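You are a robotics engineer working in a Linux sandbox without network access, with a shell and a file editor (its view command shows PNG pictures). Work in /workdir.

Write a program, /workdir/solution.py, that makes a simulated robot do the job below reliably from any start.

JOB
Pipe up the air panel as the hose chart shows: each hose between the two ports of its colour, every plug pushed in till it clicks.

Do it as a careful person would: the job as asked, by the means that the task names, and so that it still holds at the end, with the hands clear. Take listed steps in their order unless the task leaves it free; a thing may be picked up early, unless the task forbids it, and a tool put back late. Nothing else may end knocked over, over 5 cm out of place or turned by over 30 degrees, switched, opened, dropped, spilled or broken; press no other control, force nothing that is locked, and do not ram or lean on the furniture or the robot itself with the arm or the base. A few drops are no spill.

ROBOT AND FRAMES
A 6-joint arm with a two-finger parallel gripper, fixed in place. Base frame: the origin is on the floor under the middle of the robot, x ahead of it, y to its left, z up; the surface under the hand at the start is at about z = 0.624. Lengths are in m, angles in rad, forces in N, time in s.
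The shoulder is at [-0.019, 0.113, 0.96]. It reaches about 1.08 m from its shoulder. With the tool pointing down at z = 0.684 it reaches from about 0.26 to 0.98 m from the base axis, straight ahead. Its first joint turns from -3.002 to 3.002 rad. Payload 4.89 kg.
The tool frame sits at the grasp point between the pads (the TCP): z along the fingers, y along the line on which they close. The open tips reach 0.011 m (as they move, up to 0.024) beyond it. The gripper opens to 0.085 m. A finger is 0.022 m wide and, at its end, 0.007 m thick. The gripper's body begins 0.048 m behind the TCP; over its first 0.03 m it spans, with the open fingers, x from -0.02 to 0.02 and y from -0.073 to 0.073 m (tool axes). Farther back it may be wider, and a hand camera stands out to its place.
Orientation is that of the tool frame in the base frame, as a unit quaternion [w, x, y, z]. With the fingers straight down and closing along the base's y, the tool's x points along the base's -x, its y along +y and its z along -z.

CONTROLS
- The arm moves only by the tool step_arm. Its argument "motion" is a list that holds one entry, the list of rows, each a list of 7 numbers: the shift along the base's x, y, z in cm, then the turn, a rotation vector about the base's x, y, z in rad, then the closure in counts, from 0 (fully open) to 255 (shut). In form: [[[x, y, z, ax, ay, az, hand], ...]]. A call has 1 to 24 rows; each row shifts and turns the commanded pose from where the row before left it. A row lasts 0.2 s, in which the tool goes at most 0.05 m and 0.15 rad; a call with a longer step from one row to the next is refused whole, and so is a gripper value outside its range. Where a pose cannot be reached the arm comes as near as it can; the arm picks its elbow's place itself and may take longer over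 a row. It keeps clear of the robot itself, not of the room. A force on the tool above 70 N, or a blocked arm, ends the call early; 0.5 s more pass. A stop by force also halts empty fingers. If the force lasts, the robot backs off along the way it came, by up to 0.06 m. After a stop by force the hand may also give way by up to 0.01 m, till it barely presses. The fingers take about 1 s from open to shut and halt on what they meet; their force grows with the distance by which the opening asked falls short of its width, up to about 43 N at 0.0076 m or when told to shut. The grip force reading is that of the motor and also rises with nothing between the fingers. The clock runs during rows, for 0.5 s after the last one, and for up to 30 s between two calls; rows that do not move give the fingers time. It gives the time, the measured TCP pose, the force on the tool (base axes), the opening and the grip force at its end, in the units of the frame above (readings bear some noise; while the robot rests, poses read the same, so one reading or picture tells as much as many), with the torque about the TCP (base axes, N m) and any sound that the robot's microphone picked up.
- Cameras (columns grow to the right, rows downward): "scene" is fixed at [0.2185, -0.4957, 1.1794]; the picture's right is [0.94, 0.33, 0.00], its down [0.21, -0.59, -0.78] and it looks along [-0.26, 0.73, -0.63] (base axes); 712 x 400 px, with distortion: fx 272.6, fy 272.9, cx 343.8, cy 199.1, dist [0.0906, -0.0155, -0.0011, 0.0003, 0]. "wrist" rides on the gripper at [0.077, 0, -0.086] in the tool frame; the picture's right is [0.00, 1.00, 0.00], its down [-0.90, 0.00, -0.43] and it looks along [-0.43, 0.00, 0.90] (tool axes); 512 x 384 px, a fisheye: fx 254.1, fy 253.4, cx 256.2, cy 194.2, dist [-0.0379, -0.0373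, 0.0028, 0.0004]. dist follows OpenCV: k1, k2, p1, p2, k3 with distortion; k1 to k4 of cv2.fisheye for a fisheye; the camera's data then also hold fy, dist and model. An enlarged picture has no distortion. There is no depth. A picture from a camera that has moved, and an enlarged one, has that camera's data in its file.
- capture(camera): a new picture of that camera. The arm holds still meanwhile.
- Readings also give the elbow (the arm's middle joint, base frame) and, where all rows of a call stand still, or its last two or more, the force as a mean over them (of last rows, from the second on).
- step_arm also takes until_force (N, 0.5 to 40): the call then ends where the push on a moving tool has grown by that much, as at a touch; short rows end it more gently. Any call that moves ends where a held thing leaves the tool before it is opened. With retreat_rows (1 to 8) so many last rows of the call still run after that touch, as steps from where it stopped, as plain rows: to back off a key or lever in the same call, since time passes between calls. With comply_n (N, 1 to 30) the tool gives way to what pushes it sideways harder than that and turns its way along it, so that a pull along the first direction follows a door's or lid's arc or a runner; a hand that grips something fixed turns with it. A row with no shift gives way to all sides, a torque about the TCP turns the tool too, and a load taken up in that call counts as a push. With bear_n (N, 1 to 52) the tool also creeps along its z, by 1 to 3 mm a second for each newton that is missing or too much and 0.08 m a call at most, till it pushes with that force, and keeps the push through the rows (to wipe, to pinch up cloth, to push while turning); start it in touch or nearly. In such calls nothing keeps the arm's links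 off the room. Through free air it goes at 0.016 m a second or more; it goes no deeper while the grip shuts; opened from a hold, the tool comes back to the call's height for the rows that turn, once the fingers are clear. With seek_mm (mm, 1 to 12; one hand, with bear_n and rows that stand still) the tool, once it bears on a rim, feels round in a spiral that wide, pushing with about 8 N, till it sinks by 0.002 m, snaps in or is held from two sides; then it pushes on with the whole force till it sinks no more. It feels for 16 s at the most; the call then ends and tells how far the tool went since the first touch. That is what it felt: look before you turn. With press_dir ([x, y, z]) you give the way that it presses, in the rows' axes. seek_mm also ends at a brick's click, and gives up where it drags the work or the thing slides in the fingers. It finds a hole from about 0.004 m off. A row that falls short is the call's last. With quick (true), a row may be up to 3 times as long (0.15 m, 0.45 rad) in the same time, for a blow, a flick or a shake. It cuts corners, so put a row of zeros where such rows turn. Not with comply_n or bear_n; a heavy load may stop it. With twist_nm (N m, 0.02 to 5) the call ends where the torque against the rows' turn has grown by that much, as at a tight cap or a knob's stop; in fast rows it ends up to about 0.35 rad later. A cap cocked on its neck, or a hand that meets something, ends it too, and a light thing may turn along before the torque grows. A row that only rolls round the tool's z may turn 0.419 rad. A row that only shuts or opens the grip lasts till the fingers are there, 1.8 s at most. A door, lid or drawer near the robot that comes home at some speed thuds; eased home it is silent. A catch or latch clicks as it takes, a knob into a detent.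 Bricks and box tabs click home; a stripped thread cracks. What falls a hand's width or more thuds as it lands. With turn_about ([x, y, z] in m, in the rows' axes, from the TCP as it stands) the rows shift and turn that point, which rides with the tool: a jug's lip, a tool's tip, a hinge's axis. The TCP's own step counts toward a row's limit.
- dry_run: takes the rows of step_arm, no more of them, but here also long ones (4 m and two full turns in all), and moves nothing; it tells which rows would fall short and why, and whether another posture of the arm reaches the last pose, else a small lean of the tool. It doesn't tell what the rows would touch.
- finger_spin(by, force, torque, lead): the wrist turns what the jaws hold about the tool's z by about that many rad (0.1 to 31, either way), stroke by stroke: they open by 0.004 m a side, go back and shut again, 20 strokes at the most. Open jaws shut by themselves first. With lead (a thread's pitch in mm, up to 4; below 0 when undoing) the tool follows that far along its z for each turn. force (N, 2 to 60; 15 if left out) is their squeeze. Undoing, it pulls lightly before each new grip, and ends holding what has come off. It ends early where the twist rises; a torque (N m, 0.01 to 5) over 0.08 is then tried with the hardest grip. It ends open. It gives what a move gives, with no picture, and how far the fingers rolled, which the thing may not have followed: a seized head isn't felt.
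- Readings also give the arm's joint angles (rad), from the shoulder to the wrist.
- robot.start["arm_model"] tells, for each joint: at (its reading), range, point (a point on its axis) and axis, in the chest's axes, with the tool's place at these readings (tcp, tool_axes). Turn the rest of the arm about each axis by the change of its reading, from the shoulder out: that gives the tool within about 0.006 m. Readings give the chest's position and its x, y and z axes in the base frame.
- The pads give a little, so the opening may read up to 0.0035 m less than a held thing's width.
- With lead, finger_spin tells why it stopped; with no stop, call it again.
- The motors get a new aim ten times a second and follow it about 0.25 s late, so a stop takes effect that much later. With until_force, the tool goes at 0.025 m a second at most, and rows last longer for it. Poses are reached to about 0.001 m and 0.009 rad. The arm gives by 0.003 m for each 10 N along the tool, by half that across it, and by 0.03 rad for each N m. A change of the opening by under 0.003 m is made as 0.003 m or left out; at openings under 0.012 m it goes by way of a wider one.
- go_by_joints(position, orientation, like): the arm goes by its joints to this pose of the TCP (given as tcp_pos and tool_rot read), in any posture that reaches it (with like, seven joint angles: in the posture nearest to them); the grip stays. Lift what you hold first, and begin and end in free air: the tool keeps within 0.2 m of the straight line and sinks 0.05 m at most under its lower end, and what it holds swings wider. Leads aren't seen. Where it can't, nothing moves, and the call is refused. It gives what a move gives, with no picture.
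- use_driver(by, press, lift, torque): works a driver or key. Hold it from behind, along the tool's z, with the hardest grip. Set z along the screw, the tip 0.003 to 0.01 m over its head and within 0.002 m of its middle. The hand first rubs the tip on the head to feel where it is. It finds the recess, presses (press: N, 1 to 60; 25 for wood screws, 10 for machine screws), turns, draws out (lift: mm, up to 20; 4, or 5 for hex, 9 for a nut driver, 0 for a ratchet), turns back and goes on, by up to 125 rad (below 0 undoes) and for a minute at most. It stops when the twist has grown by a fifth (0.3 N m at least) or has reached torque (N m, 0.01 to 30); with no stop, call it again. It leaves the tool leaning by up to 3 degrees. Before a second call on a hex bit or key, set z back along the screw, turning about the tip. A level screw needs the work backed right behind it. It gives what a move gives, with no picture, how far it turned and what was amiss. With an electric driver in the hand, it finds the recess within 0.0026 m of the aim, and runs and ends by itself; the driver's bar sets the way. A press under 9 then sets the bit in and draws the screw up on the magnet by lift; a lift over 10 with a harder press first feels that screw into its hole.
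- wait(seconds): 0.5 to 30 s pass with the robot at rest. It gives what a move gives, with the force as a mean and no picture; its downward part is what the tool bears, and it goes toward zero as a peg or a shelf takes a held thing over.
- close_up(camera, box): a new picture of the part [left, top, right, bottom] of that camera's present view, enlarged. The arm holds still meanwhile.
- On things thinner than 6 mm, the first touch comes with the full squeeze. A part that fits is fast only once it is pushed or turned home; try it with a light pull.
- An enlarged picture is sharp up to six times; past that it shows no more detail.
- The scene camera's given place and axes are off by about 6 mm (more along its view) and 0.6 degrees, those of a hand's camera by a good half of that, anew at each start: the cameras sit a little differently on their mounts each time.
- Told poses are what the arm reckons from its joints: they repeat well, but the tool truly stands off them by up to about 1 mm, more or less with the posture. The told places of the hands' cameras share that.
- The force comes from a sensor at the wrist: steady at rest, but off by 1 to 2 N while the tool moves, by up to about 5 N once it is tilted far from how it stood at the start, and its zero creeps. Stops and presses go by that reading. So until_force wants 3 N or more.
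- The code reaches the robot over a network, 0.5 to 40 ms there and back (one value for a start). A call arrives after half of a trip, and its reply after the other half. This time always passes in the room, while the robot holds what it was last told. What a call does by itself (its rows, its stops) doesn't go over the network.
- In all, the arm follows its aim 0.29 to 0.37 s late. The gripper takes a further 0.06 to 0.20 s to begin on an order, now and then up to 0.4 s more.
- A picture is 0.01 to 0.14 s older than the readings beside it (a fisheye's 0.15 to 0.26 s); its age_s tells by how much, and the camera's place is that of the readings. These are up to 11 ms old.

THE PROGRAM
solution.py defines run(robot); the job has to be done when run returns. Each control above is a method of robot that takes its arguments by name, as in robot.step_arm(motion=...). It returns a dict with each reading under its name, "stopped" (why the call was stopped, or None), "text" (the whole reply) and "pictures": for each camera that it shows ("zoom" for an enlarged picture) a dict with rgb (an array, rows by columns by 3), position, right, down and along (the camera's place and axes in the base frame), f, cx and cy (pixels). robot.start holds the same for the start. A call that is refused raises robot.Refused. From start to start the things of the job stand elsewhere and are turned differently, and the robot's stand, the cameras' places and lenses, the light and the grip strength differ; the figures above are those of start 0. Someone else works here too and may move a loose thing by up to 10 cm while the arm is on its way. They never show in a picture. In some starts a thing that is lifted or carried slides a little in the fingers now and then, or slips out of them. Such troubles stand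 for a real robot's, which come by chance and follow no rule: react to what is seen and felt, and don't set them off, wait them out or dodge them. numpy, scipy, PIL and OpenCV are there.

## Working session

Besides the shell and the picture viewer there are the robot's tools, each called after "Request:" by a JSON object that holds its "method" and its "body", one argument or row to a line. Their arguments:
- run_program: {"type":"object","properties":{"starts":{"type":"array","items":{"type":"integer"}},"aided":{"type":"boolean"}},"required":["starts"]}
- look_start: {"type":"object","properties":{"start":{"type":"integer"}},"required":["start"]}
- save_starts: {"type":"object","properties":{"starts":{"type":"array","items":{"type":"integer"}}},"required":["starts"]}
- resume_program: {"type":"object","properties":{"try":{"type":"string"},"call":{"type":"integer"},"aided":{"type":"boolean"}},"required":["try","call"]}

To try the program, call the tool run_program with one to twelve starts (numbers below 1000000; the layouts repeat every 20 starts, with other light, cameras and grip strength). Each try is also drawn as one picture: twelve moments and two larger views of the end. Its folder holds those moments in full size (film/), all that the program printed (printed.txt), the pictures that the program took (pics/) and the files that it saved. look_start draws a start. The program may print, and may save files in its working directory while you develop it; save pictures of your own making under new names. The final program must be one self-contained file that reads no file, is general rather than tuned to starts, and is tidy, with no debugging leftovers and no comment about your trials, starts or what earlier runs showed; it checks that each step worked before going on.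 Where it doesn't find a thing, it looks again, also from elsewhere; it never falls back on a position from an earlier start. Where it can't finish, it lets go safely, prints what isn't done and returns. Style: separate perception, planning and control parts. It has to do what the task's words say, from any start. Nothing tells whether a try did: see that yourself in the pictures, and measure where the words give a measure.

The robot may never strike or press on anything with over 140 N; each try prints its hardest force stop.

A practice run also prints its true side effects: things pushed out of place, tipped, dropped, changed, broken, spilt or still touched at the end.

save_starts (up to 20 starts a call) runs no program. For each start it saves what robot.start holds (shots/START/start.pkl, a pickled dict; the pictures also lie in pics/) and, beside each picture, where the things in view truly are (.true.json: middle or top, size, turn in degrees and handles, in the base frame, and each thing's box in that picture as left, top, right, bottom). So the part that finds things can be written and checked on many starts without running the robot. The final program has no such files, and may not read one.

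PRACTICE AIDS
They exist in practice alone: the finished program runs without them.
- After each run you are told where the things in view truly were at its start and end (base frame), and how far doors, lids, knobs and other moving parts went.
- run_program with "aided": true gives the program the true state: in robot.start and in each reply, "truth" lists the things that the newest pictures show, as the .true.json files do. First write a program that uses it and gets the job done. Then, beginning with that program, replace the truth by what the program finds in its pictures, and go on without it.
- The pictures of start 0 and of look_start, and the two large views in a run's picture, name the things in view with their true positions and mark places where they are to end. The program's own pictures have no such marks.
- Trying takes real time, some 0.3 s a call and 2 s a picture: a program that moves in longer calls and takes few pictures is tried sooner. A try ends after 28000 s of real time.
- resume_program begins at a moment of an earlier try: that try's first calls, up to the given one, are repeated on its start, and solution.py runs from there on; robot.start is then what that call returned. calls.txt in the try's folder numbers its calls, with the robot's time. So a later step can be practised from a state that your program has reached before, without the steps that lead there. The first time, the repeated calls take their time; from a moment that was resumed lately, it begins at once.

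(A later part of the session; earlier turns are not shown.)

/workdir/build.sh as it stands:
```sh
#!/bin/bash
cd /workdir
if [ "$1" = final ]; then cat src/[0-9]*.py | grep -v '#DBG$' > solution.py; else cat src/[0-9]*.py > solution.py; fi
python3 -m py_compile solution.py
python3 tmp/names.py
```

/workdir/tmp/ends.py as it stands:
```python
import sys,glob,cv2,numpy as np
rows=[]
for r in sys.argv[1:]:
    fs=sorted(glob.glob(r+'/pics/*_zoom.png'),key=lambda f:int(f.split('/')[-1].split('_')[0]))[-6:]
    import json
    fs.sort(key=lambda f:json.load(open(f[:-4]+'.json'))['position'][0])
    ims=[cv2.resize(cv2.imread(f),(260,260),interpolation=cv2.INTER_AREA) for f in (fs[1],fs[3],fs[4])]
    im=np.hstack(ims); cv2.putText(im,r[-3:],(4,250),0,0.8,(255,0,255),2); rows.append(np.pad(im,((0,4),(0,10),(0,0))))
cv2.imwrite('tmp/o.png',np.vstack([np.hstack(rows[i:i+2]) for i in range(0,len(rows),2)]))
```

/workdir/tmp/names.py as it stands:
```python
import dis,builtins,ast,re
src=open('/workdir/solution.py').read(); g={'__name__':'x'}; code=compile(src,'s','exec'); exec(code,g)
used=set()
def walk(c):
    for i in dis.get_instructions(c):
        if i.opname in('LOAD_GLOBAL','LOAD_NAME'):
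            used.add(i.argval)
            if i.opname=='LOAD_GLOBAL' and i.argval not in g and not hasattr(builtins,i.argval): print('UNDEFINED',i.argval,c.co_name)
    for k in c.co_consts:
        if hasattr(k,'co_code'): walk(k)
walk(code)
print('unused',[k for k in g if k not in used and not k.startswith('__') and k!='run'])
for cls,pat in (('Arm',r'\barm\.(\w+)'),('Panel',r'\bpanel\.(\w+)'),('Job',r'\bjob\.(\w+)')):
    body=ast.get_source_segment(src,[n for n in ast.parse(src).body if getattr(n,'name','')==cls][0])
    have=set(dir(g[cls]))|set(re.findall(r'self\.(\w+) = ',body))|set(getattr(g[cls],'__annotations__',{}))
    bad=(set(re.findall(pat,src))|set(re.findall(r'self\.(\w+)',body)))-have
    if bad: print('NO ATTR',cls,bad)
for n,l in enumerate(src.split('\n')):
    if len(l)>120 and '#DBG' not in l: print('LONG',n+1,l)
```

View /workdir/tmp/o.png

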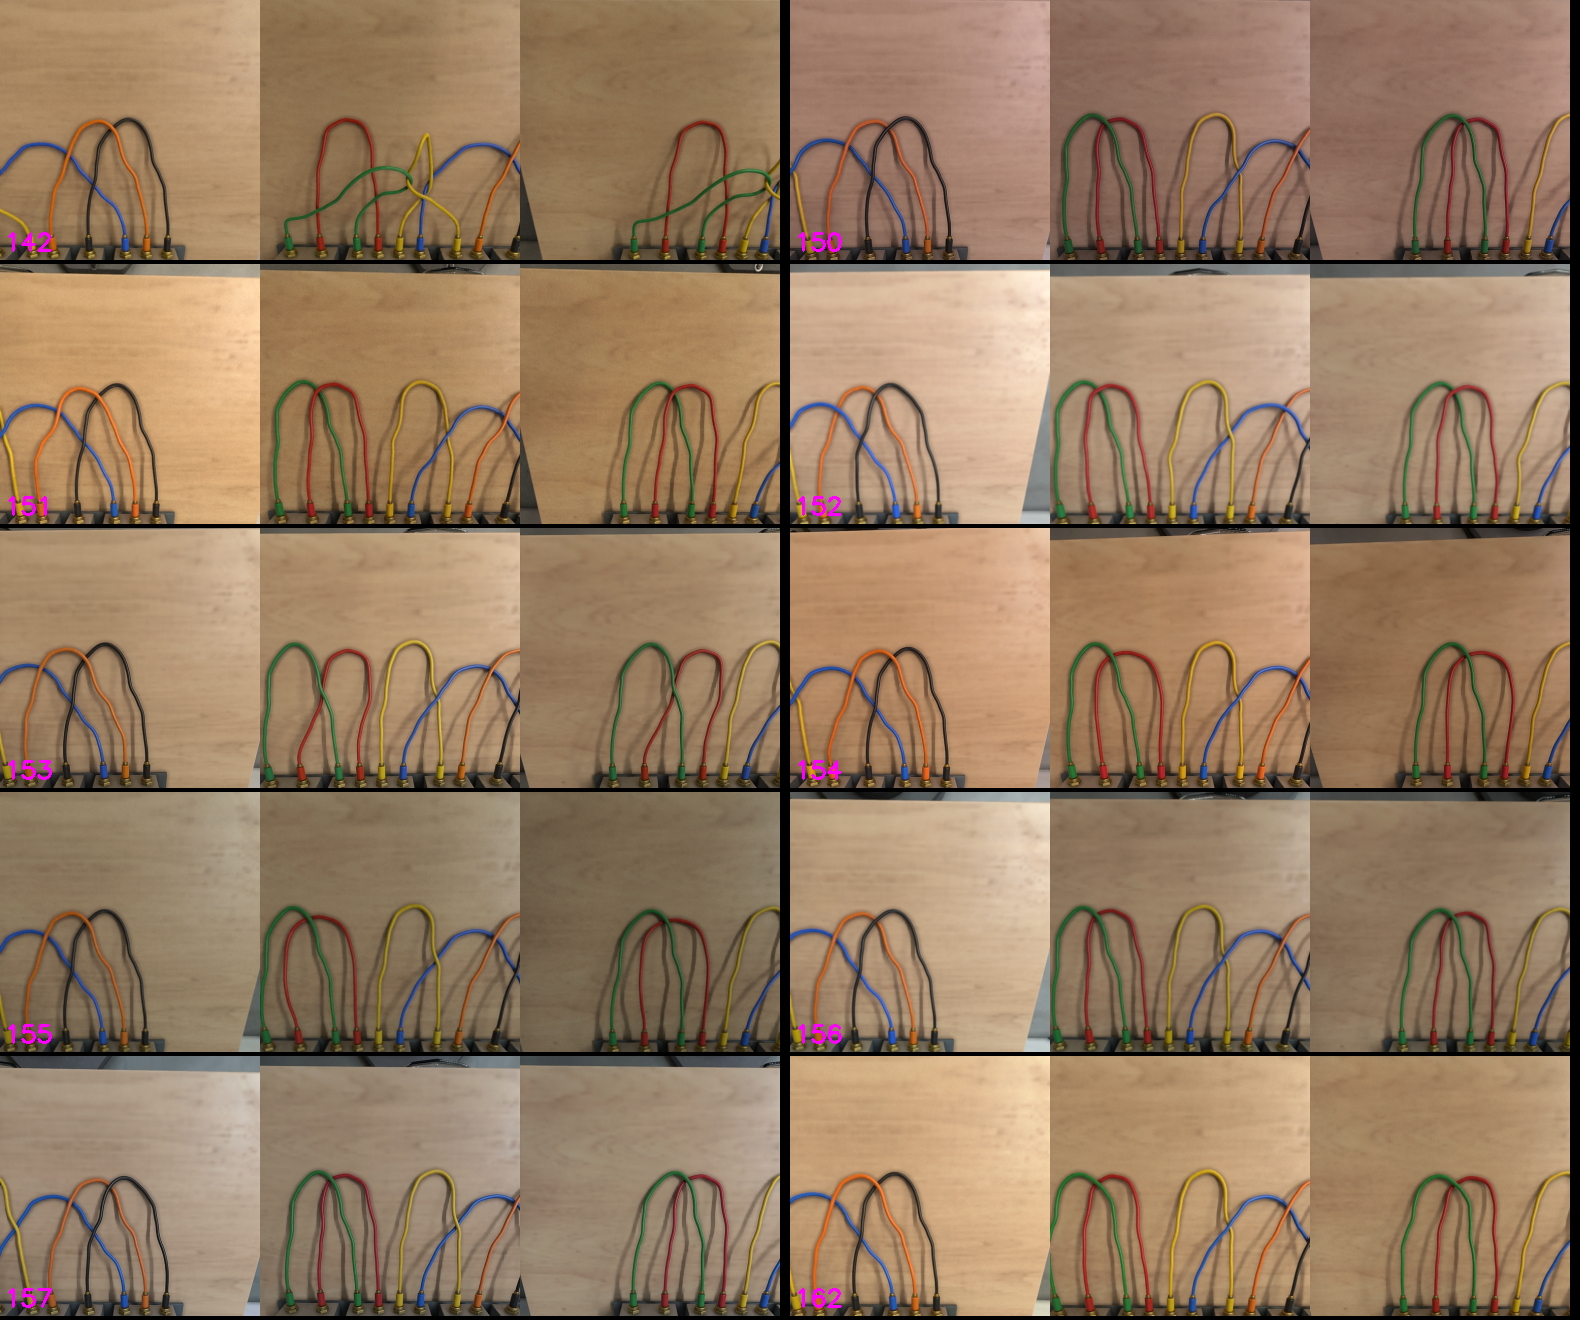

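```bash
cd /workdir && ./build.sh final && cp solution.py tmp/final_046.py && md5sum solution.py && wc -l solution.py && grep -nE "DBG|pickle|open\(|[^.]log\(|note\(|truth|print\(" solution.py; awk 'length>120' solution.py; diff tmp/final_038.py solution.py
```

```text
unused []
8a6737decc3f42e1dcbb3b66bfaf7a4d  solution.py
1322 solution.py
1291:                    print("A hose has caught on the open fingers and does not come off.")
1319:        print(f"The robot refused a call: {refusal}")
1322:    print(job.report())
451c451,453
<     if not found:
---
>     found.sort(key=lambda plug: 25 * np.linalg.norm((plug.centre - expected.centre)[:2]) - plug.score)
>     plug = refine_plug(found[0] if found else expected, views, maps)
>     if not found and plug.score < 0.7:
453,454d454
<     likeliest = max(found, key=lambda plug: plug.score - 25 * np.linalg.norm((plug.centre - expected.centre)[:2]))
<     plug = refine_plug(likeliest, views, maps)
889c889
< SHUT = 255.0
---
> OPEN, SHUT = 0.0, 255.0
906c906
<         self.closure = 0.0
---
>         self.closure = OPEN
964c964
<         self.closure = float(np.clip(SHUT * (1 - width / FULL_OPENING), 0, SHUT))
---
>         self.closure = float(np.clip(SHUT * (1 - width / FULL_OPENING), OPEN, SHUT))
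993a994
> MAX_SNAGS = 8
995c996
< CLEAR_HEIGHT = 0.17
---
> CLEAR_HEIGHT = 0.28  # out of the reach of a hose that is plugged in at both ends
997a999
> SLACK = 0.05
1009c1011
< BORE_SEARCH = 0.0022 * np.array([(0, 0), (0, 1), (0, -1), (0, 2), (1, 0.5), (-1, 0.5), (0, -2), (1, -0.5), (-1, -0.5)])
---
> BORE_SEARCH = 0.0011 * np.array([(0, 0), (0, 1), (0, 3), (0, -2), (2, 1), (-2, 1), (0, 5), (0, -4), (2, -1), (-2, -1)])
1149c1151
<                     and self.go(over, front - 0.02, HANG_HEIGHT, pace=0.02, settle=8)
---
>                     and self.go(over, front - 0.02, HANG_HEIGHT, settle=8, until_force=SNAG_FORCE)
1159a1162,1168
>     def withdraw(self):
>         """Draws the hand up and then away from the panel; tells whether nothing held it back."""
>         side, front, height = self.panel.place_of(self.arm.position)
>         if height < TRAVEL_HEIGHT and not self.go_to_height(TRAVEL_HEIGHT, settle=0, until_force=SNAG_FORCE):
>             return False
>         return self.go(side, max(front, LAY_FRONT), max(height, CLEAR_HEIGHT), settle=0, until_force=SNAG_FORCE)
> 
1161c1170
<         """Opens the fingers a little and draws them up and away from the panel."""
---
>         """Opens the fingers and takes them clear, giving way to a hose that catches them; tells whether it did."""
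1165,1169c1174,1180
<         if self.panel.place_of(arm.position)[2] < TRAVEL_HEIGHT:
<             self.go_to_height(TRAVEL_HEIGHT, pace=0.015, settle=0)
<         side, front, height = self.panel.place_of(arm.position)
<         self.go(side, max(front, LAY_FRONT), max(height, CLEAR_HEIGHT), settle=0)
<         arm.closure = 0.0
---
>         for _ in range(MAX_SNAGS):
>             if arm.closure == OPEN or self.withdraw():
>                 arm.closure = OPEN
>                 return True
>             side, front, height = self.panel.place_of(arm.position + SLACK * unit(arm.force))
>             arm.move(self.panel.at(side, max(front, 0.03), max(height, TRAVEL_HEIGHT)), until_force=2 * SNAG_FORCE)
>         return False
1187c1198
<         """Pushes the plug in, with a second grip if it sticks or slides in the first; tells whether it clicked."""
---
>         """Pushes the plug in, with a second grip if it sticks or slides; gives how far the first push took it."""
1190c1201,1202
<         if self.push(at_face, rest_force) > 0.006 and not (arm.clicked or arm.halted):
---
>         went = self.push(at_face, rest_force)
>         if went > 0.006 and not (arm.clicked or arm.halted):
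1196c1208
<         return arm.clicked
---
>         return went
1199c1211,1214
<         """Puts the held plug into a port and tells whether it clicked; its sleeve lies by depth beyond the TCP."""
---
>         """Puts the held plug into a port and tells whether it clicked; its sleeve lies by depth beyond the TCP.
> 
>         The camera looks down on the tip at 45 degrees, so a tip that meets the port's face early hangs that much lower.
>         """
1212,1213c1227,1230
<             if in_line and self.push_home(at_face):
<                 return True
---
>             if in_line:
>                 depth -= min(self.push_home(at_face), 0)
>                 if arm.clicked:
>                     return True
1273c1290,1292
<                 self.let_go()
---
>                 if not self.let_go():
>                     print("A hose has caught on the open fingers and does not come off.")
>                     return
```

Request:
{"method": "run_program", "body": {
  "starts": [158,159,160,161,163,164,165,166,167,168]
}}

```text
start 158: the program ran to its end; ended at 1310 s after 614 calls; force stops 0; side effects: none; picture: runs/046_start158/film.png
truly, at the start (base frame, m): yellow hose middle [0.126, 0.631, 0.633]; yellow plug middle [0.231, 0.718, 0.636], turned -64.0 degrees; yellow plug middle [0.26, 0.661, 0.636], turned -64.0 degrees; blue hose middle [0.26, 0.481, 0.633]; blue plug middle [0.328, 0.599, 0.636], turned -44.0 degrees; blue plug middle [0.375, 0.555, 0.636], turned -43.0 degrees; green hose middle [0.398, 0.442, 0.633]; green plug middle [0.439, 0.573, 0.636], turned -31.0 degrees; green plug middle [0.494, 0.54, 0.636], turned -31.0 degrees; black hose middle [0.464, 0.39, 0.633]; black plug middle [0.527, 0.511, 0.636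], turned -41.0 degrees; black plug middle [0.576, 0.47, 0.636], turned -41.0 degrees; red hose middle [0.559, 0.281, 0.633]; red plug middle [0.612, 0.406, 0.636], turned -36.0 degrees; red plug middle [0.665, 0.368, 0.636], turned -37.0 degrees; orange hose middle [0.594, 0.188, 0.633]
truly, at the end (base frame, m): yellow hose middle [0.473, 0.447, 0.653]; yellow plug middle [0.508, 0.584, 0.674], turned -37.0 degrees; yellow plug middle [0.595, 0.518, 0.674], turned -38.0 degrees; blue hose middle [0.394, 0.524, 0.655]; blue plug middle [0.365, 0.693, 0.674], turned -36.0 degrees; blue plug middle [0.563, 0.542, 0.675], turned -39.0 degrees; green hose middle [0.633, 0.326, 0.656]; green plug middle [0.659, 0.469, 0.674], turned -37.0 degrees; green plug middle [0.762, 0.391, 0.675], turned -38.0 degrees; black hose middle [0.282, 0.594, 0.654]; black plug middle [0.301, 0.742, 0.675], turned -37.0 degrees; black plug middle [0.42, 0.651, 0.675], turned -38.0 degrees; red hose middle [0.592, 0.357, 0.653]; red plug middle [0.627, 0.494, 0.674], turned -37.0 degrees; red plug middle [0.714, 0.427, 0.674], turned -38.0 degrees; orange hose middle [0.328, 0.562, 0.656]
Done: every plug clicked into its port and is seen there.

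start 159: the program ran to its end; ended at 1353 s after 616 calls; force stops 0; side effects: none; picture: runs/046_start159/film.png
truly, at the start (base frame, m): yellow hose middle [0.085, 0.588, 0.63]; yellow plug middle [0.197, 0.667, 0.633], turned -68.0 degrees; yellow plug middle [0.22, 0.611, 0.633], turned -66.0 degrees; blue hose middle [0.205, 0.546, 0.63]; blue plug middle [0.301, 0.643, 0.633], turned -56.0 degrees; blue plug middle [0.334, 0.59, 0.633], turned -58.0 degrees; green hose middle [0.329, 0.446, 0.63]; green plug middle [0.413, 0.555, 0.633], turned -51.0 degrees; green plug middle [0.453, 0.505, 0.633], turned -51.0 degrees; black hose middle [0.418, 0.383, 0.63]; black plug middle [0.504, 0.49, 0.633], turned -52.0 degrees; black plug middle [0.544, 0.44, 0.633], turned -52.0 degrees; red hose middle [0.548, 0.32, 0.63]; red plug middle [0.606, 0.444, 0.633], turned -39.0 degrees; red plug middle [0.656, 0.404, 0.633], turned -39.0 degrees; orange hose middle [0.552, 0.191, 0.63]
truly, at the end (base frame, m): yellow hose middle [0.47, 0.443, 0.651]; yellow plug middle [0.513, 0.579, 0.671], turned -40.0 degrees; yellow plug middle [0.596, 0.507, 0.671], turned -41.0 degrees; blue hose middle [0.396, 0.525, 0.649]; blue plug middle [0.377, 0.696, 0.671], turned -39.0 degrees; blue plug middle [0.566, 0.533, 0.671], turned -42.0 degrees; green hose middle [0.62, 0.315, 0.65]; green plug middle [0.657, 0.455, 0.671], turned -40.0 degrees; green plug middle [0.755, 0.37, 0.671], turned -41.0 degrees; black hose middle [0.288, 0.602, 0.651]; black plug middle [0.316, 0.748, 0.671], turned -40.0 degrees; black plug middle [0.43, 0.651, 0.671], turned -42.0 degrees; red hose middle [0.582, 0.347, 0.653]; red plug middle [0.627, 0.481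, 0.671], turned -41.0 degrees; red plug middle [0.71, 0.409, 0.671], turned -41.0 degrees; orange hose middle [0.331, 0.568, 0.652]
Done: every plug clicked into its port and is seen there.

start 160: the program ran to its end; ended at 1290 s after 612 calls; force stops 0; side effects: none; picture: runs/046_start160/film.png
truly, at the start (base frame, m): yellow hose middle [0.205, 0.537, 0.621]; yellow plug middle [0.31, 0.625, 0.624], turned -64.0 degrees; yellow plug middle [0.339, 0.567, 0.624], turned -64.0 degrees; blue hose middle [0.323, 0.455, 0.621]; blue plug middle [0.41, 0.561, 0.624], turned -53.0 degrees; blue plug middle [0.448, 0.51, 0.624], turned -53.0 degrees; green hose middle [0.396, 0.385, 0.621]; green plug middle [0.495, 0.48, 0.624], turned -59.0 degrees; green plug middle [0.528, 0.425, 0.624], turned -59.0 degrees; black hose middle [0.52, 0.284, 0.621]; black plug middle [0.592, 0.4, 0.624], turned -45.0 degrees; black plug middle [0.637, 0.355, 0.624], turned -45.0 degrees; red hose middle [0.617, 0.193, 0.622]; red plug middle [0.686, 0.308, 0.624], turned -44.0 degrees; red plug middle [0.719, 0.281, 0.624], turned -36.0 degrees; orange hose middle [0.602, 0.124, 0.622]
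truly, at the end (base frame, m): yellow hose middle [0.509, 0.352, 0.641]; yellow plug middle [0.552, 0.488, 0.662], turned -41.0 degrees; yellow plug middle [0.635, 0.416, 0.662], turned -41.0 degrees; blue hose middle [0.434, 0.434, 0.642]; blue plug middle [0.415, 0.605, 0.662], turned -40.0 degrees; blue plug middle [0.604, 0.442, 0.662], turned -42.0 degrees; green hose middle [0.659, 0.223, 0.644]; green plug middle [0.696, 0.364, 0.662], turned -40.0 degrees; green plug middle [0.794, 0.279, 0.662], turned -41.0 degrees; black hose middle [0.324, 0.514, 0.642]; black plug middle [0.355, 0.657, 0.662], turned -41.0 degrees; black plug middle [0.468, 0.559, 0.662], turned -41.0 degrees; red hose middle [0.622, 0.255, 0.64]; red plug middle [0.665, 0.39, 0.662], turned -40.0 degrees; red plug middle [0.748, 0.318, 0.662], turned -41.0 degrees; orange hose middle [0.37, 0.476, 0.647]
Done: every plug clicked into its port and is seen there.

start 161: the program ran to its end; ended at 1388 s after 664 calls; force stops 0; side effects: none; picture: runs/046_start161/film.png
truly, at the start (base frame, m): yellow hose middle [0.141, 0.69, 0.628]; yellow plug middle [0.221, 0.802, 0.631], turned -49.0 degrees; yellow plug middle [0.263, 0.754, 0.631], turned -49.0 degrees; blue hose middle [0.273, 0.534, 0.628]; blue plug middle [0.281, 0.67, 0.631], turned -17.0 degrees; blue plug middle [0.342, 0.652, 0.631], turned -17.0 degrees; green hose middle [0.327, 0.534, 0.632]; green plug middle [0.393, 0.648, 0.633], turned 157.0 degrees; green plug middle [0.445, 0.581, 0.631], turned 105.0 degrees; black hose middle [0.445, 0.418, 0.628]; black plug middle [0.493, 0.538, 0.631], turned -39.0 degrees; black plug middle [0.535, 0.525, 0.631], turned -29.0 degrees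; red hose middle [0.558, 0.371, 0.63]; red plug middle [0.575, 0.505, 0.631], turned -21.0 degrees; red plug middle [0.626, 0.49, 0.631], turned -17.0 degrees; orange hose middle [0.599, 0.33, 0.63]
truly, at the end (base frame, m): yellow hose middle [0.438, 0.537, 0.648]; yellow plug middle [0.484, 0.672, 0.669], turned -42.0 degrees; yellow plug middle [0.565, 0.598, 0.669], turned -42.0 degrees; blue hose middle [0.365, 0.621, 0.65]; blue plug middle [0.35, 0.792, 0.67], turned -41.0 degrees; blue plug middle [0.535, 0.625, 0.67], turned -44.0 degrees; green hose middle [0.593, 0.398, 0.655]; green plug middle [0.721, 0.458, 0.669], turned 137.0 degrees; green plug middle [0.625, 0.544, 0.669], turned 139.0 degrees; black hose middle [0.26, 0.7, 0.65]; black plug middle [0.29, 0.846, 0.67], turned -42.0 degrees; black plug middle [0.402, 0.746, 0.67], turned -42.0 degrees; red hose middle [0.548, 0.438, 0.648]; red plug middle [0.595, 0.571, 0.669], turned -42.0 degrees; red plug middle [0.676, 0.498, 0.669], turned -42.0 degrees; orange hose middle [0.302, 0.665, 0.652]
Done: every plug clicked into its port and is seen there.

start 163: the program ran to its end; ended at 1455 s after 699 calls; force stops 0; side effects: none; picture: runs/046_start163/film.png
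truly, at the start (base frame, m): yellow hose middle [0.201, 0.594, 0.634]; yellow plug middle [0.213, 0.726, 0.637], turned -11.0 degrees; yellow plug middle [0.275, 0.714, 0.637], turned -11.0 degrees; blue hose middle [0.239, 0.511, 0.634]; blue plug middle [0.271, 0.644, 0.637], turned -27.0 degrees; blue plug middle [0.328, 0.615, 0.637], turned -27.0 degrees; green hose middle [0.352, 0.45, 0.635]; green plug middle [0.413, 0.576, 0.637], turned -39.0 degrees; green plug middle [0.455, 0.532, 0.637], turned -35.0 degrees; black hose middle [0.396, 0.39, 0.635]; black plug middle [0.482, 0.491, 0.637], turned -57.0 degrees; black plug middle [0.528, 0.444, 0.637], turned -56.0 degrees; red hose middle [0.493, 0.258, 0.634]; red plug middle [0.531, 0.39, 0.637], turned -29.0 degrees; red plug middle [0.587, 0.358, 0.637], turned -29.0 degrees; orange hose middle [0.621, 0.232, 0.634]
truly, at the end (base frame, m): yellow hose middle [0.442, 0.459, 0.654]; yellow plug middle [0.495, 0.585, 0.675], turned -41.0 degrees; yellow plug middle [0.578, 0.513, 0.675], turned -41.0 degrees; blue hose middle [0.377, 0.532, 0.655]; blue plug middle [0.36, 0.703, 0.675], turned -40.0 degrees; blue plug middle [0.548, 0.539, 0.675], turned -43.0 degrees; green hose middle [0.602, 0.319, 0.657]; green plug middle [0.639, 0.46, 0.675], turned -40.0 degrees; green plug middle [0.736, 0.375, 0.675], turned -42.0 degrees; black hose middle [0.271, 0.609, 0.654]; black plug middle [0.299, 0.756, 0.674], turned -40.0 degrees; black plug middle [0.412, 0.657, 0.675], turned -42.0 degrees; red hose middle [0.566, 0.351, 0.653]; red plug middle [0.608, 0.487, 0.675], turned -41.0 degrees; red plug middle [0.691, 0.414, 0.675], turned -42.0 degrees; orange hose middle [0.314, 0.574, 0.657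]
Done: every plug clicked into its port and is seen there.

start 164: the program ran to its end; ended at 1497 s after 702 calls; force stops 0; side effects: none; picture: runs/046_start164/film.png
truly, at the start (base frame, m): yellow hose middle [0.099, 0.594, 0.614]; yellow plug middle [0.207, 0.679, 0.617], turned -65.0 degrees; yellow plug middle [0.234, 0.621, 0.617], turned -65.0 degrees; blue hose middle [0.223, 0.449, 0.616]; blue plug middle [0.324, 0.547, 0.617], turned -61.0 degrees; blue plug middle [0.366, 0.455, 0.618], turned -74.0 degrees; green hose middle [0.317, 0.433, 0.614]; green plug middle [0.384, 0.554, 0.617], turned -43.0 degrees; green plug middle [0.437, 0.502, 0.617], turned -46.0 degrees; black hose middle [0.431, 0.319, 0.616]; black plug middle [0.447, 0.455, 0.617], turned -20.0 degrees; black plug middle [0.512, 0.432, 0.617], turned -23.0 degrees; red hose middle [0.409, 0.298, 0.619]; red plug middle [0.512, 0.375, 0.618], turned 131.0 degrees; red plug middle [0.54, 0.314, 0.618], turned 95.0 degrees; orange hose middle [0.567, 0.19, 0.614]
truly, at the end (base frame, m): yellow hose middle [0.437, 0.425, 0.635]; yellow plug middle [0.493, 0.556, 0.655], turned -46.0 degrees; yellow plug middle [0.568, 0.476, 0.655], turned -47.0 degrees; blue hose middle [0.37, 0.515, 0.637]; blue plug middle [0.541, 0.505, 0.656], turned 132.0 degrees; blue plug middle [0.37, 0.686, 0.655], turned 135.0 degrees; green hose middle [0.573, 0.281, 0.638]; green plug middle [0.624, 0.417, 0.655], turned -46.0 degrees; green plug middle [0.713, 0.323, 0.656], turned -47.0 degrees; black hose middle [0.273, 0.601, 0.636]; black plug middle [0.315, 0.744, 0.655], turned -46.0 degrees; black plug middle [0.417, 0.636, 0.656], turned -47.0 degrees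; red hose middle [0.54, 0.316, 0.634]; red plug middle [0.596, 0.446, 0.655], turned -46.0 degrees; red plug middle [0.671, 0.367, 0.655], turned -47.0 degrees; orange hose middle [0.312, 0.563, 0.638]
Done: every plug clicked into its port and is seen there.

start 165: the program ran to its end; ended at 1414 s after 665 calls; force stops 0; side effects: none; picture: runs/046_start165/film.png
truly, at the start (base frame, m): yellow hose middle [0.273, 0.517, 0.63]; yellow plug middle [0.283, 0.652, 0.633], turned -21.0 degrees; yellow plug middle [0.346, 0.635, 0.633], turned -17.0 degrees; blue hose middle [0.295, 0.41, 0.632]; blue plug middle [0.367, 0.521, 0.633], turned 153.0 degrees; blue plug middle [0.403, 0.475, 0.635], turned 113.0 degrees; green hose middle [0.406, 0.309, 0.634]; green plug middle [0.43, 0.438, 0.633], turned -22.0 degrees; green plug middle [0.445, 0.437, 0.633], turned -6.0 degrees; black hose middle [0.436, 0.259, 0.632]; black plug middle [0.523, 0.36, 0.633], turned 143.0 degrees; black plug middle [0.563, 0.279, 0.635], turned 92.0 degrees; red hose middle [0.505, 0.185, 0.63]; red plug middle [0.602, 0.282, 0.633], turned -59.0 degrees; red plug middle [0.635, 0.227, 0.633], turned -59.0 degrees; orange hose middle [0.522, 0.081, 0.63]
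truly, at the end (base frame, m): yellow hose middle [0.476, 0.34, 0.65]; yellow plug middle [0.543, 0.466, 0.671], turned -51.0 degrees; yellow plug middle [0.611, 0.38, 0.671], turned -52.0 degrees; blue hose middle [0.416, 0.436, 0.654]; blue plug middle [0.586, 0.411, 0.672], turned 127.0 degrees; blue plug middle [0.431, 0.606, 0.671], turned 130.0 degrees; green hose middle [0.599, 0.187, 0.652]; green plug middle [0.661, 0.317, 0.672], turned -51.0 degrees; green plug middle [0.742, 0.216, 0.672], turned -52.0 degrees; black hose middle [0.327, 0.529, 0.655]; black plug middle [0.474, 0.552, 0.672], turned 128.0 degrees; black plug middle [0.381, 0.669, 0.672], turned 129.0 degrees; red hose middle [0.568, 0.226, 0.651]; red plug middle [0.636, 0.348, 0.672], turned -51.0 degrees; red plug middle [0.704, 0.263, 0.672], turned -52.0 degrees; orange hose middle [0.363, 0.488, 0.651]
Done: every plug clicked into its port and is seen there.

start 166: the program ran to its end; ended at 1472 s after 729 calls; force stops 0; side effects: none; picture: runs/046_start166/film.png
truly, at the start (base frame, m): yellow hose middle [0.256, 0.495, 0.628]; yellow plug middle [0.338, 0.605, 0.631], turned -50.0 degrees; yellow plug middle [0.379, 0.556, 0.631], turned -50.0 degrees; blue hose middle [0.339, 0.274, 0.628]; blue plug middle [0.399, 0.404, 0.631], turned -40.0 degrees; blue plug middle [0.474, 0.322, 0.631], turned -56.0 degrees; green hose middle [0.43, 0.298, 0.63]; green plug middle [0.466, 0.431, 0.631], turned -30.0 degrees; green plug middle [0.534, 0.392, 0.631], turned -34.0 degrees; black hose middle [0.487, 0.255, 0.632]; black plug middle [0.59, 0.337, 0.632], turned 142.0 degrees; black plug middle [0.567, 0.367, 0.631], turned 133.0 degrees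; red hose middle [0.541, 0.173, 0.628]; red plug middle [0.656, 0.231, 0.631], turned -79.0 degrees; red plug middle [0.675, 0.205, 0.631], turned -65.0 degrees; orange hose middle [0.731, -0.009, 0.628]
truly, at the end (base frame, m): yellow hose middle [0.516, 0.282, 0.649]; yellow plug middle [0.571, 0.413, 0.669], turned -46.0 degrees; yellow plug middle [0.648, 0.335, 0.669], turned -46.0 degrees; blue hose middle [0.449, 0.371, 0.648]; blue plug middle [0.447, 0.543, 0.669], turned -44.0 degrees; blue plug middle [0.62, 0.363, 0.669], turned -48.0 degrees; green hose middle [0.655, 0.139, 0.651]; green plug middle [0.703, 0.277, 0.669], turned -45.0 degrees; green plug middle [0.793, 0.183, 0.669], turned -47.0 degrees; black hose middle [0.351, 0.457, 0.652]; black plug middle [0.495, 0.493, 0.669], turned 133.0 degrees; black plug middle [0.391, 0.601, 0.669], turned 134.0 degrees; red hose middle [0.621, 0.175, 0.648]; red plug middle [0.676, 0.306, 0.669], turned -46.0 degrees; red plug middle [0.752, 0.227, 0.669], turned -46.0 degrees; orange hose middle [0.39, 0.419, 0.651]
Done: every plug clicked into its port and is seen there.

start 167: the program ran to its end; ended at 1383 s after 652 calls; force stops 0; side effects: none; picture: runs/046_start167/film.png
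truly, at the start (base frame, m): yellow hose middle [0.165, 0.563, 0.623]; yellow plug middle [0.169, 0.7, 0.626], turned -15.0 degrees; yellow plug middle [0.231, 0.684, 0.626], turned -15.0 degrees; blue hose middle [0.198, 0.486, 0.625]; blue plug middle [0.264, 0.592, 0.628], turned 157.0 degrees; blue plug middle [0.307, 0.562, 0.626], turned 119.0 degrees; green hose middle [0.297, 0.41, 0.623]; green plug middle [0.38, 0.517, 0.626], turned -50.0 degrees; green plug middle [0.416, 0.477, 0.626], turned -50.0 degrees; black hose middle [0.383, 0.379, 0.623]; black plug middle [0.477, 0.478, 0.626], turned -58.0 degrees; black plug middle [0.512, 0.424, 0.626], turned -57.0 degrees; red hose middle [0.504, 0.266, 0.625]; red plug middle [0.573, 0.388, 0.626], turned -41.0 degrees; red plug middle [0.612, 0.343, 0.626], turned -39.0 degrees; orange hose middle [0.501, 0.17, 0.625]
truly, at the end (base frame, m): yellow hose middle [0.456, 0.4, 0.644]; yellow plug middle [0.494, 0.537, 0.664], turned -38.0 degrees; yellow plug middle [0.58, 0.469, 0.664], turned -39.0 degrees; blue hose middle [0.377, 0.48, 0.645]; blue plug middle [0.548, 0.494, 0.664], turned 140.0 degrees; blue plug middle [0.353, 0.649, 0.664], turned 143.0 degrees; green hose middle [0.612, 0.278, 0.643]; green plug middle [0.642, 0.419, 0.664], turned -38.0 degrees; green plug middle [0.744, 0.339, 0.664], turned -39.0 degrees; black hose middle [0.268, 0.551, 0.643]; black plug middle [0.29, 0.698, 0.664], turned -37.0 degrees; black plug middle [0.407, 0.606, 0.664], turned -39.0 degrees; red hose middle [0.571, 0.309, 0.65]; red plug middle [0.697, 0.376, 0.664], turned 141.0 degrees; red plug middle [0.611, 0.444, 0.664], turned 142.0 degrees; orange hose middle [0.31, 0.523, 0.641]
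Done: every plug clicked into its port and is seen there.

start 168: the program ran to its end; ended at 1591 s after 746 calls; force stops 0; side effects: none; picture: runs/046_start168/film.png
truly, at the start (base frame, m): yellow hose middle [0.139, 0.565, 0.624]; yellow plug middle [0.249, 0.647, 0.627], turned -67.0 degrees; yellow plug middle [0.274, 0.588, 0.627], turned -67.0 degrees; blue hose middle [0.219, 0.46, 0.624]; blue plug middle [0.309, 0.563, 0.627], turned -55.0 degrees; blue plug middle [0.346, 0.511, 0.627], turned -55.0 degrees; green hose middle [0.344, 0.344, 0.626]; green plug middle [0.412, 0.466, 0.627], turned -41.0 degrees; green plug middle [0.447, 0.427, 0.627], turned -36.0 degrees; black hose middle [0.407, 0.304, 0.625]; black plug middle [0.495, 0.404, 0.627], turned -55.0 degrees; black plug middle [0.536, 0.359, 0.627], turned -55.0 degrees; red hose middle [0.499, 0.184, 0.624]; red plug middle [0.574, 0.299, 0.627], turned -47.0 degrees; red plug middle [0.618, 0.252, 0.627], turned -47.0 degrees; orange hose middle [0.627, 0.086, 0.624]
truly, at the end (base frame, m): yellow hose middle [0.431, 0.385, 0.647]; yellow plug middle [0.492, 0.514, 0.665], turned -48.0 degrees; yellow plug middle [0.564, 0.432, 0.665], turned -49.0 degrees; blue hose middle [0.368, 0.478, 0.644]; blue plug middle [0.373, 0.649, 0.665], turned -47.0 degrees; blue plug middle [0.538, 0.462, 0.665], turned -50.0 degrees; green hose middle [0.562, 0.239, 0.645]; green plug middle [0.618, 0.372, 0.665], turned -48.0 degrees; green plug middle [0.704, 0.275, 0.665], turned -49.0 degrees; black hose middle [0.274, 0.568, 0.645]; black plug middle [0.32, 0.71, 0.665], turned -48.0 degrees; black plug middle [0.419, 0.597, 0.665], turned -49.0 degrees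; red hose middle [0.53, 0.275, 0.644]; red plug middle [0.591, 0.402, 0.665], turned -48.0 degrees; red plug middle [0.664, 0.32, 0.665], turned -49.0 degrees; orange hose middle [0.312, 0.528, 0.645]
Done: every plug clicked into its port and is seen there.
```

```bash
cd /workdir && python3 tmp/ends.py runs/046_*
```

```text
(no output)
```

View /workdir/tmp/o.png

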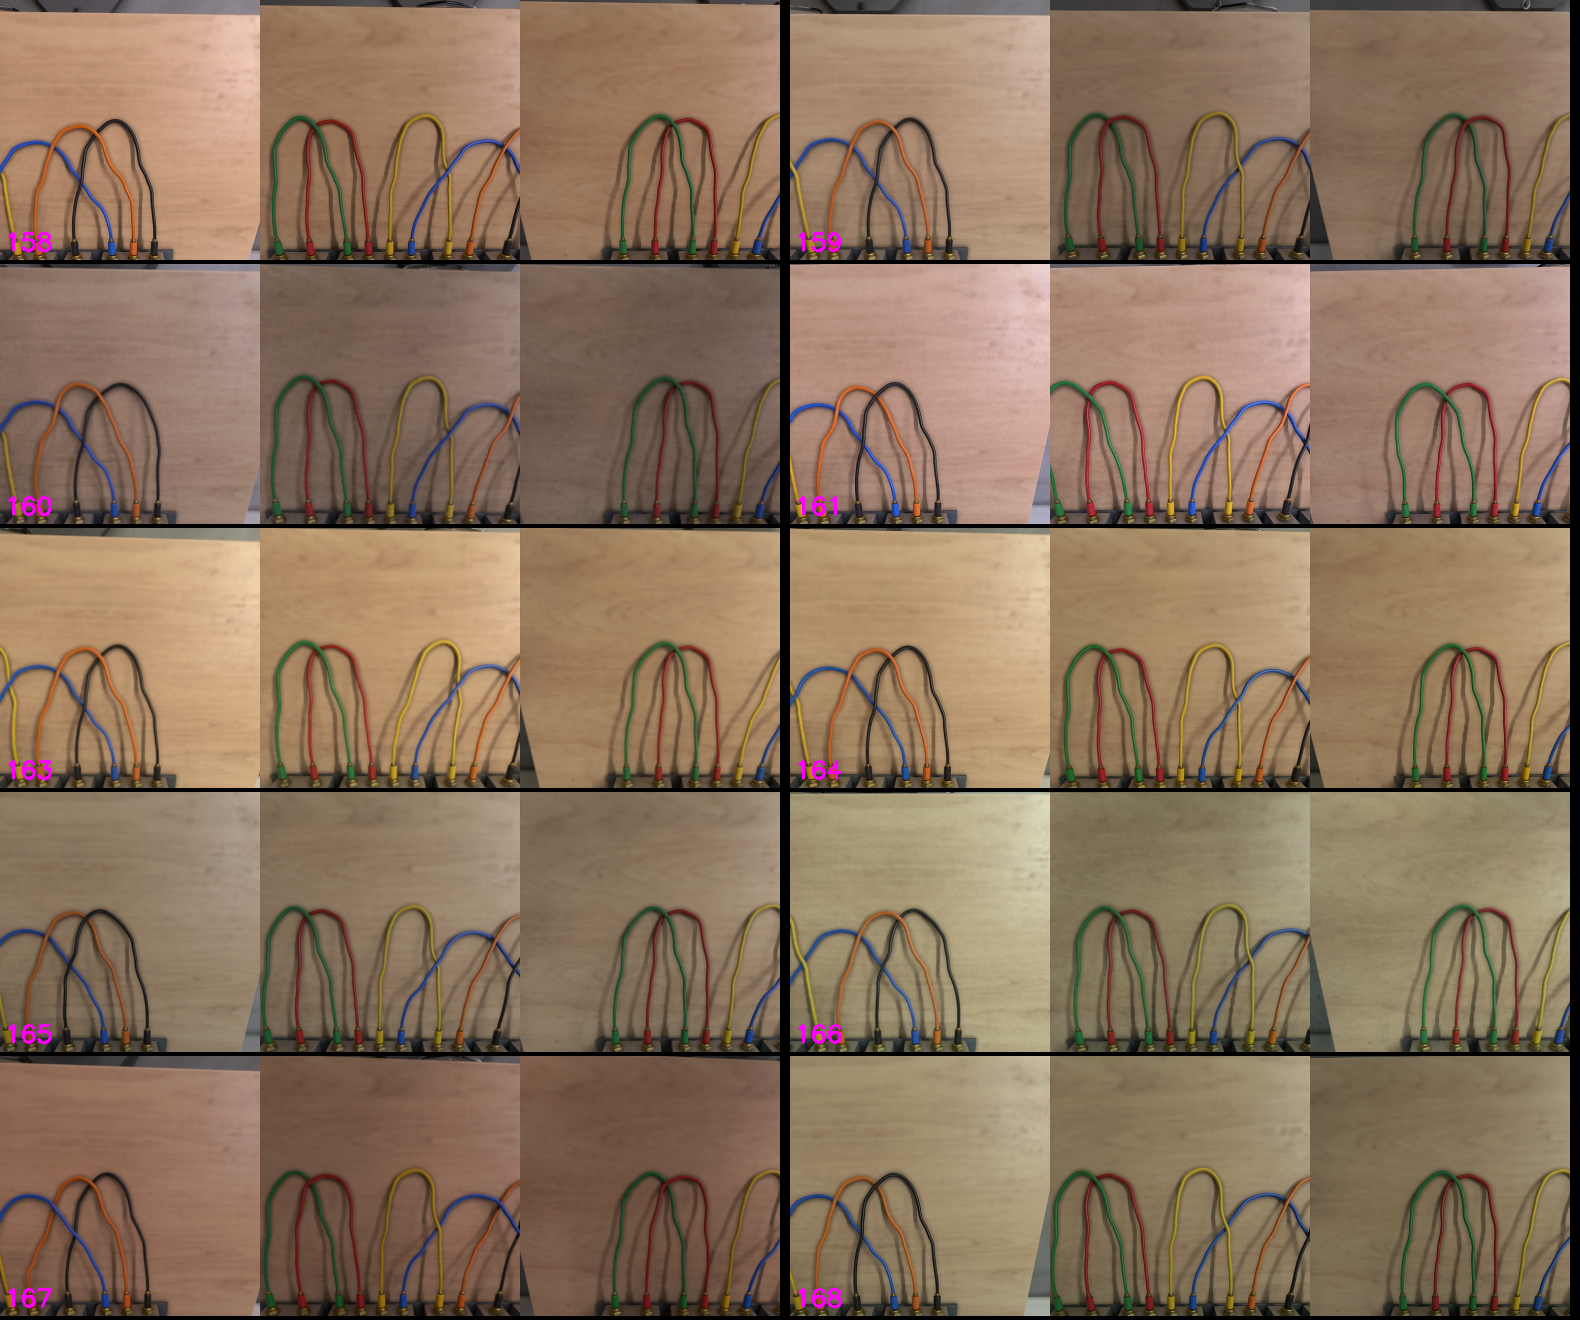

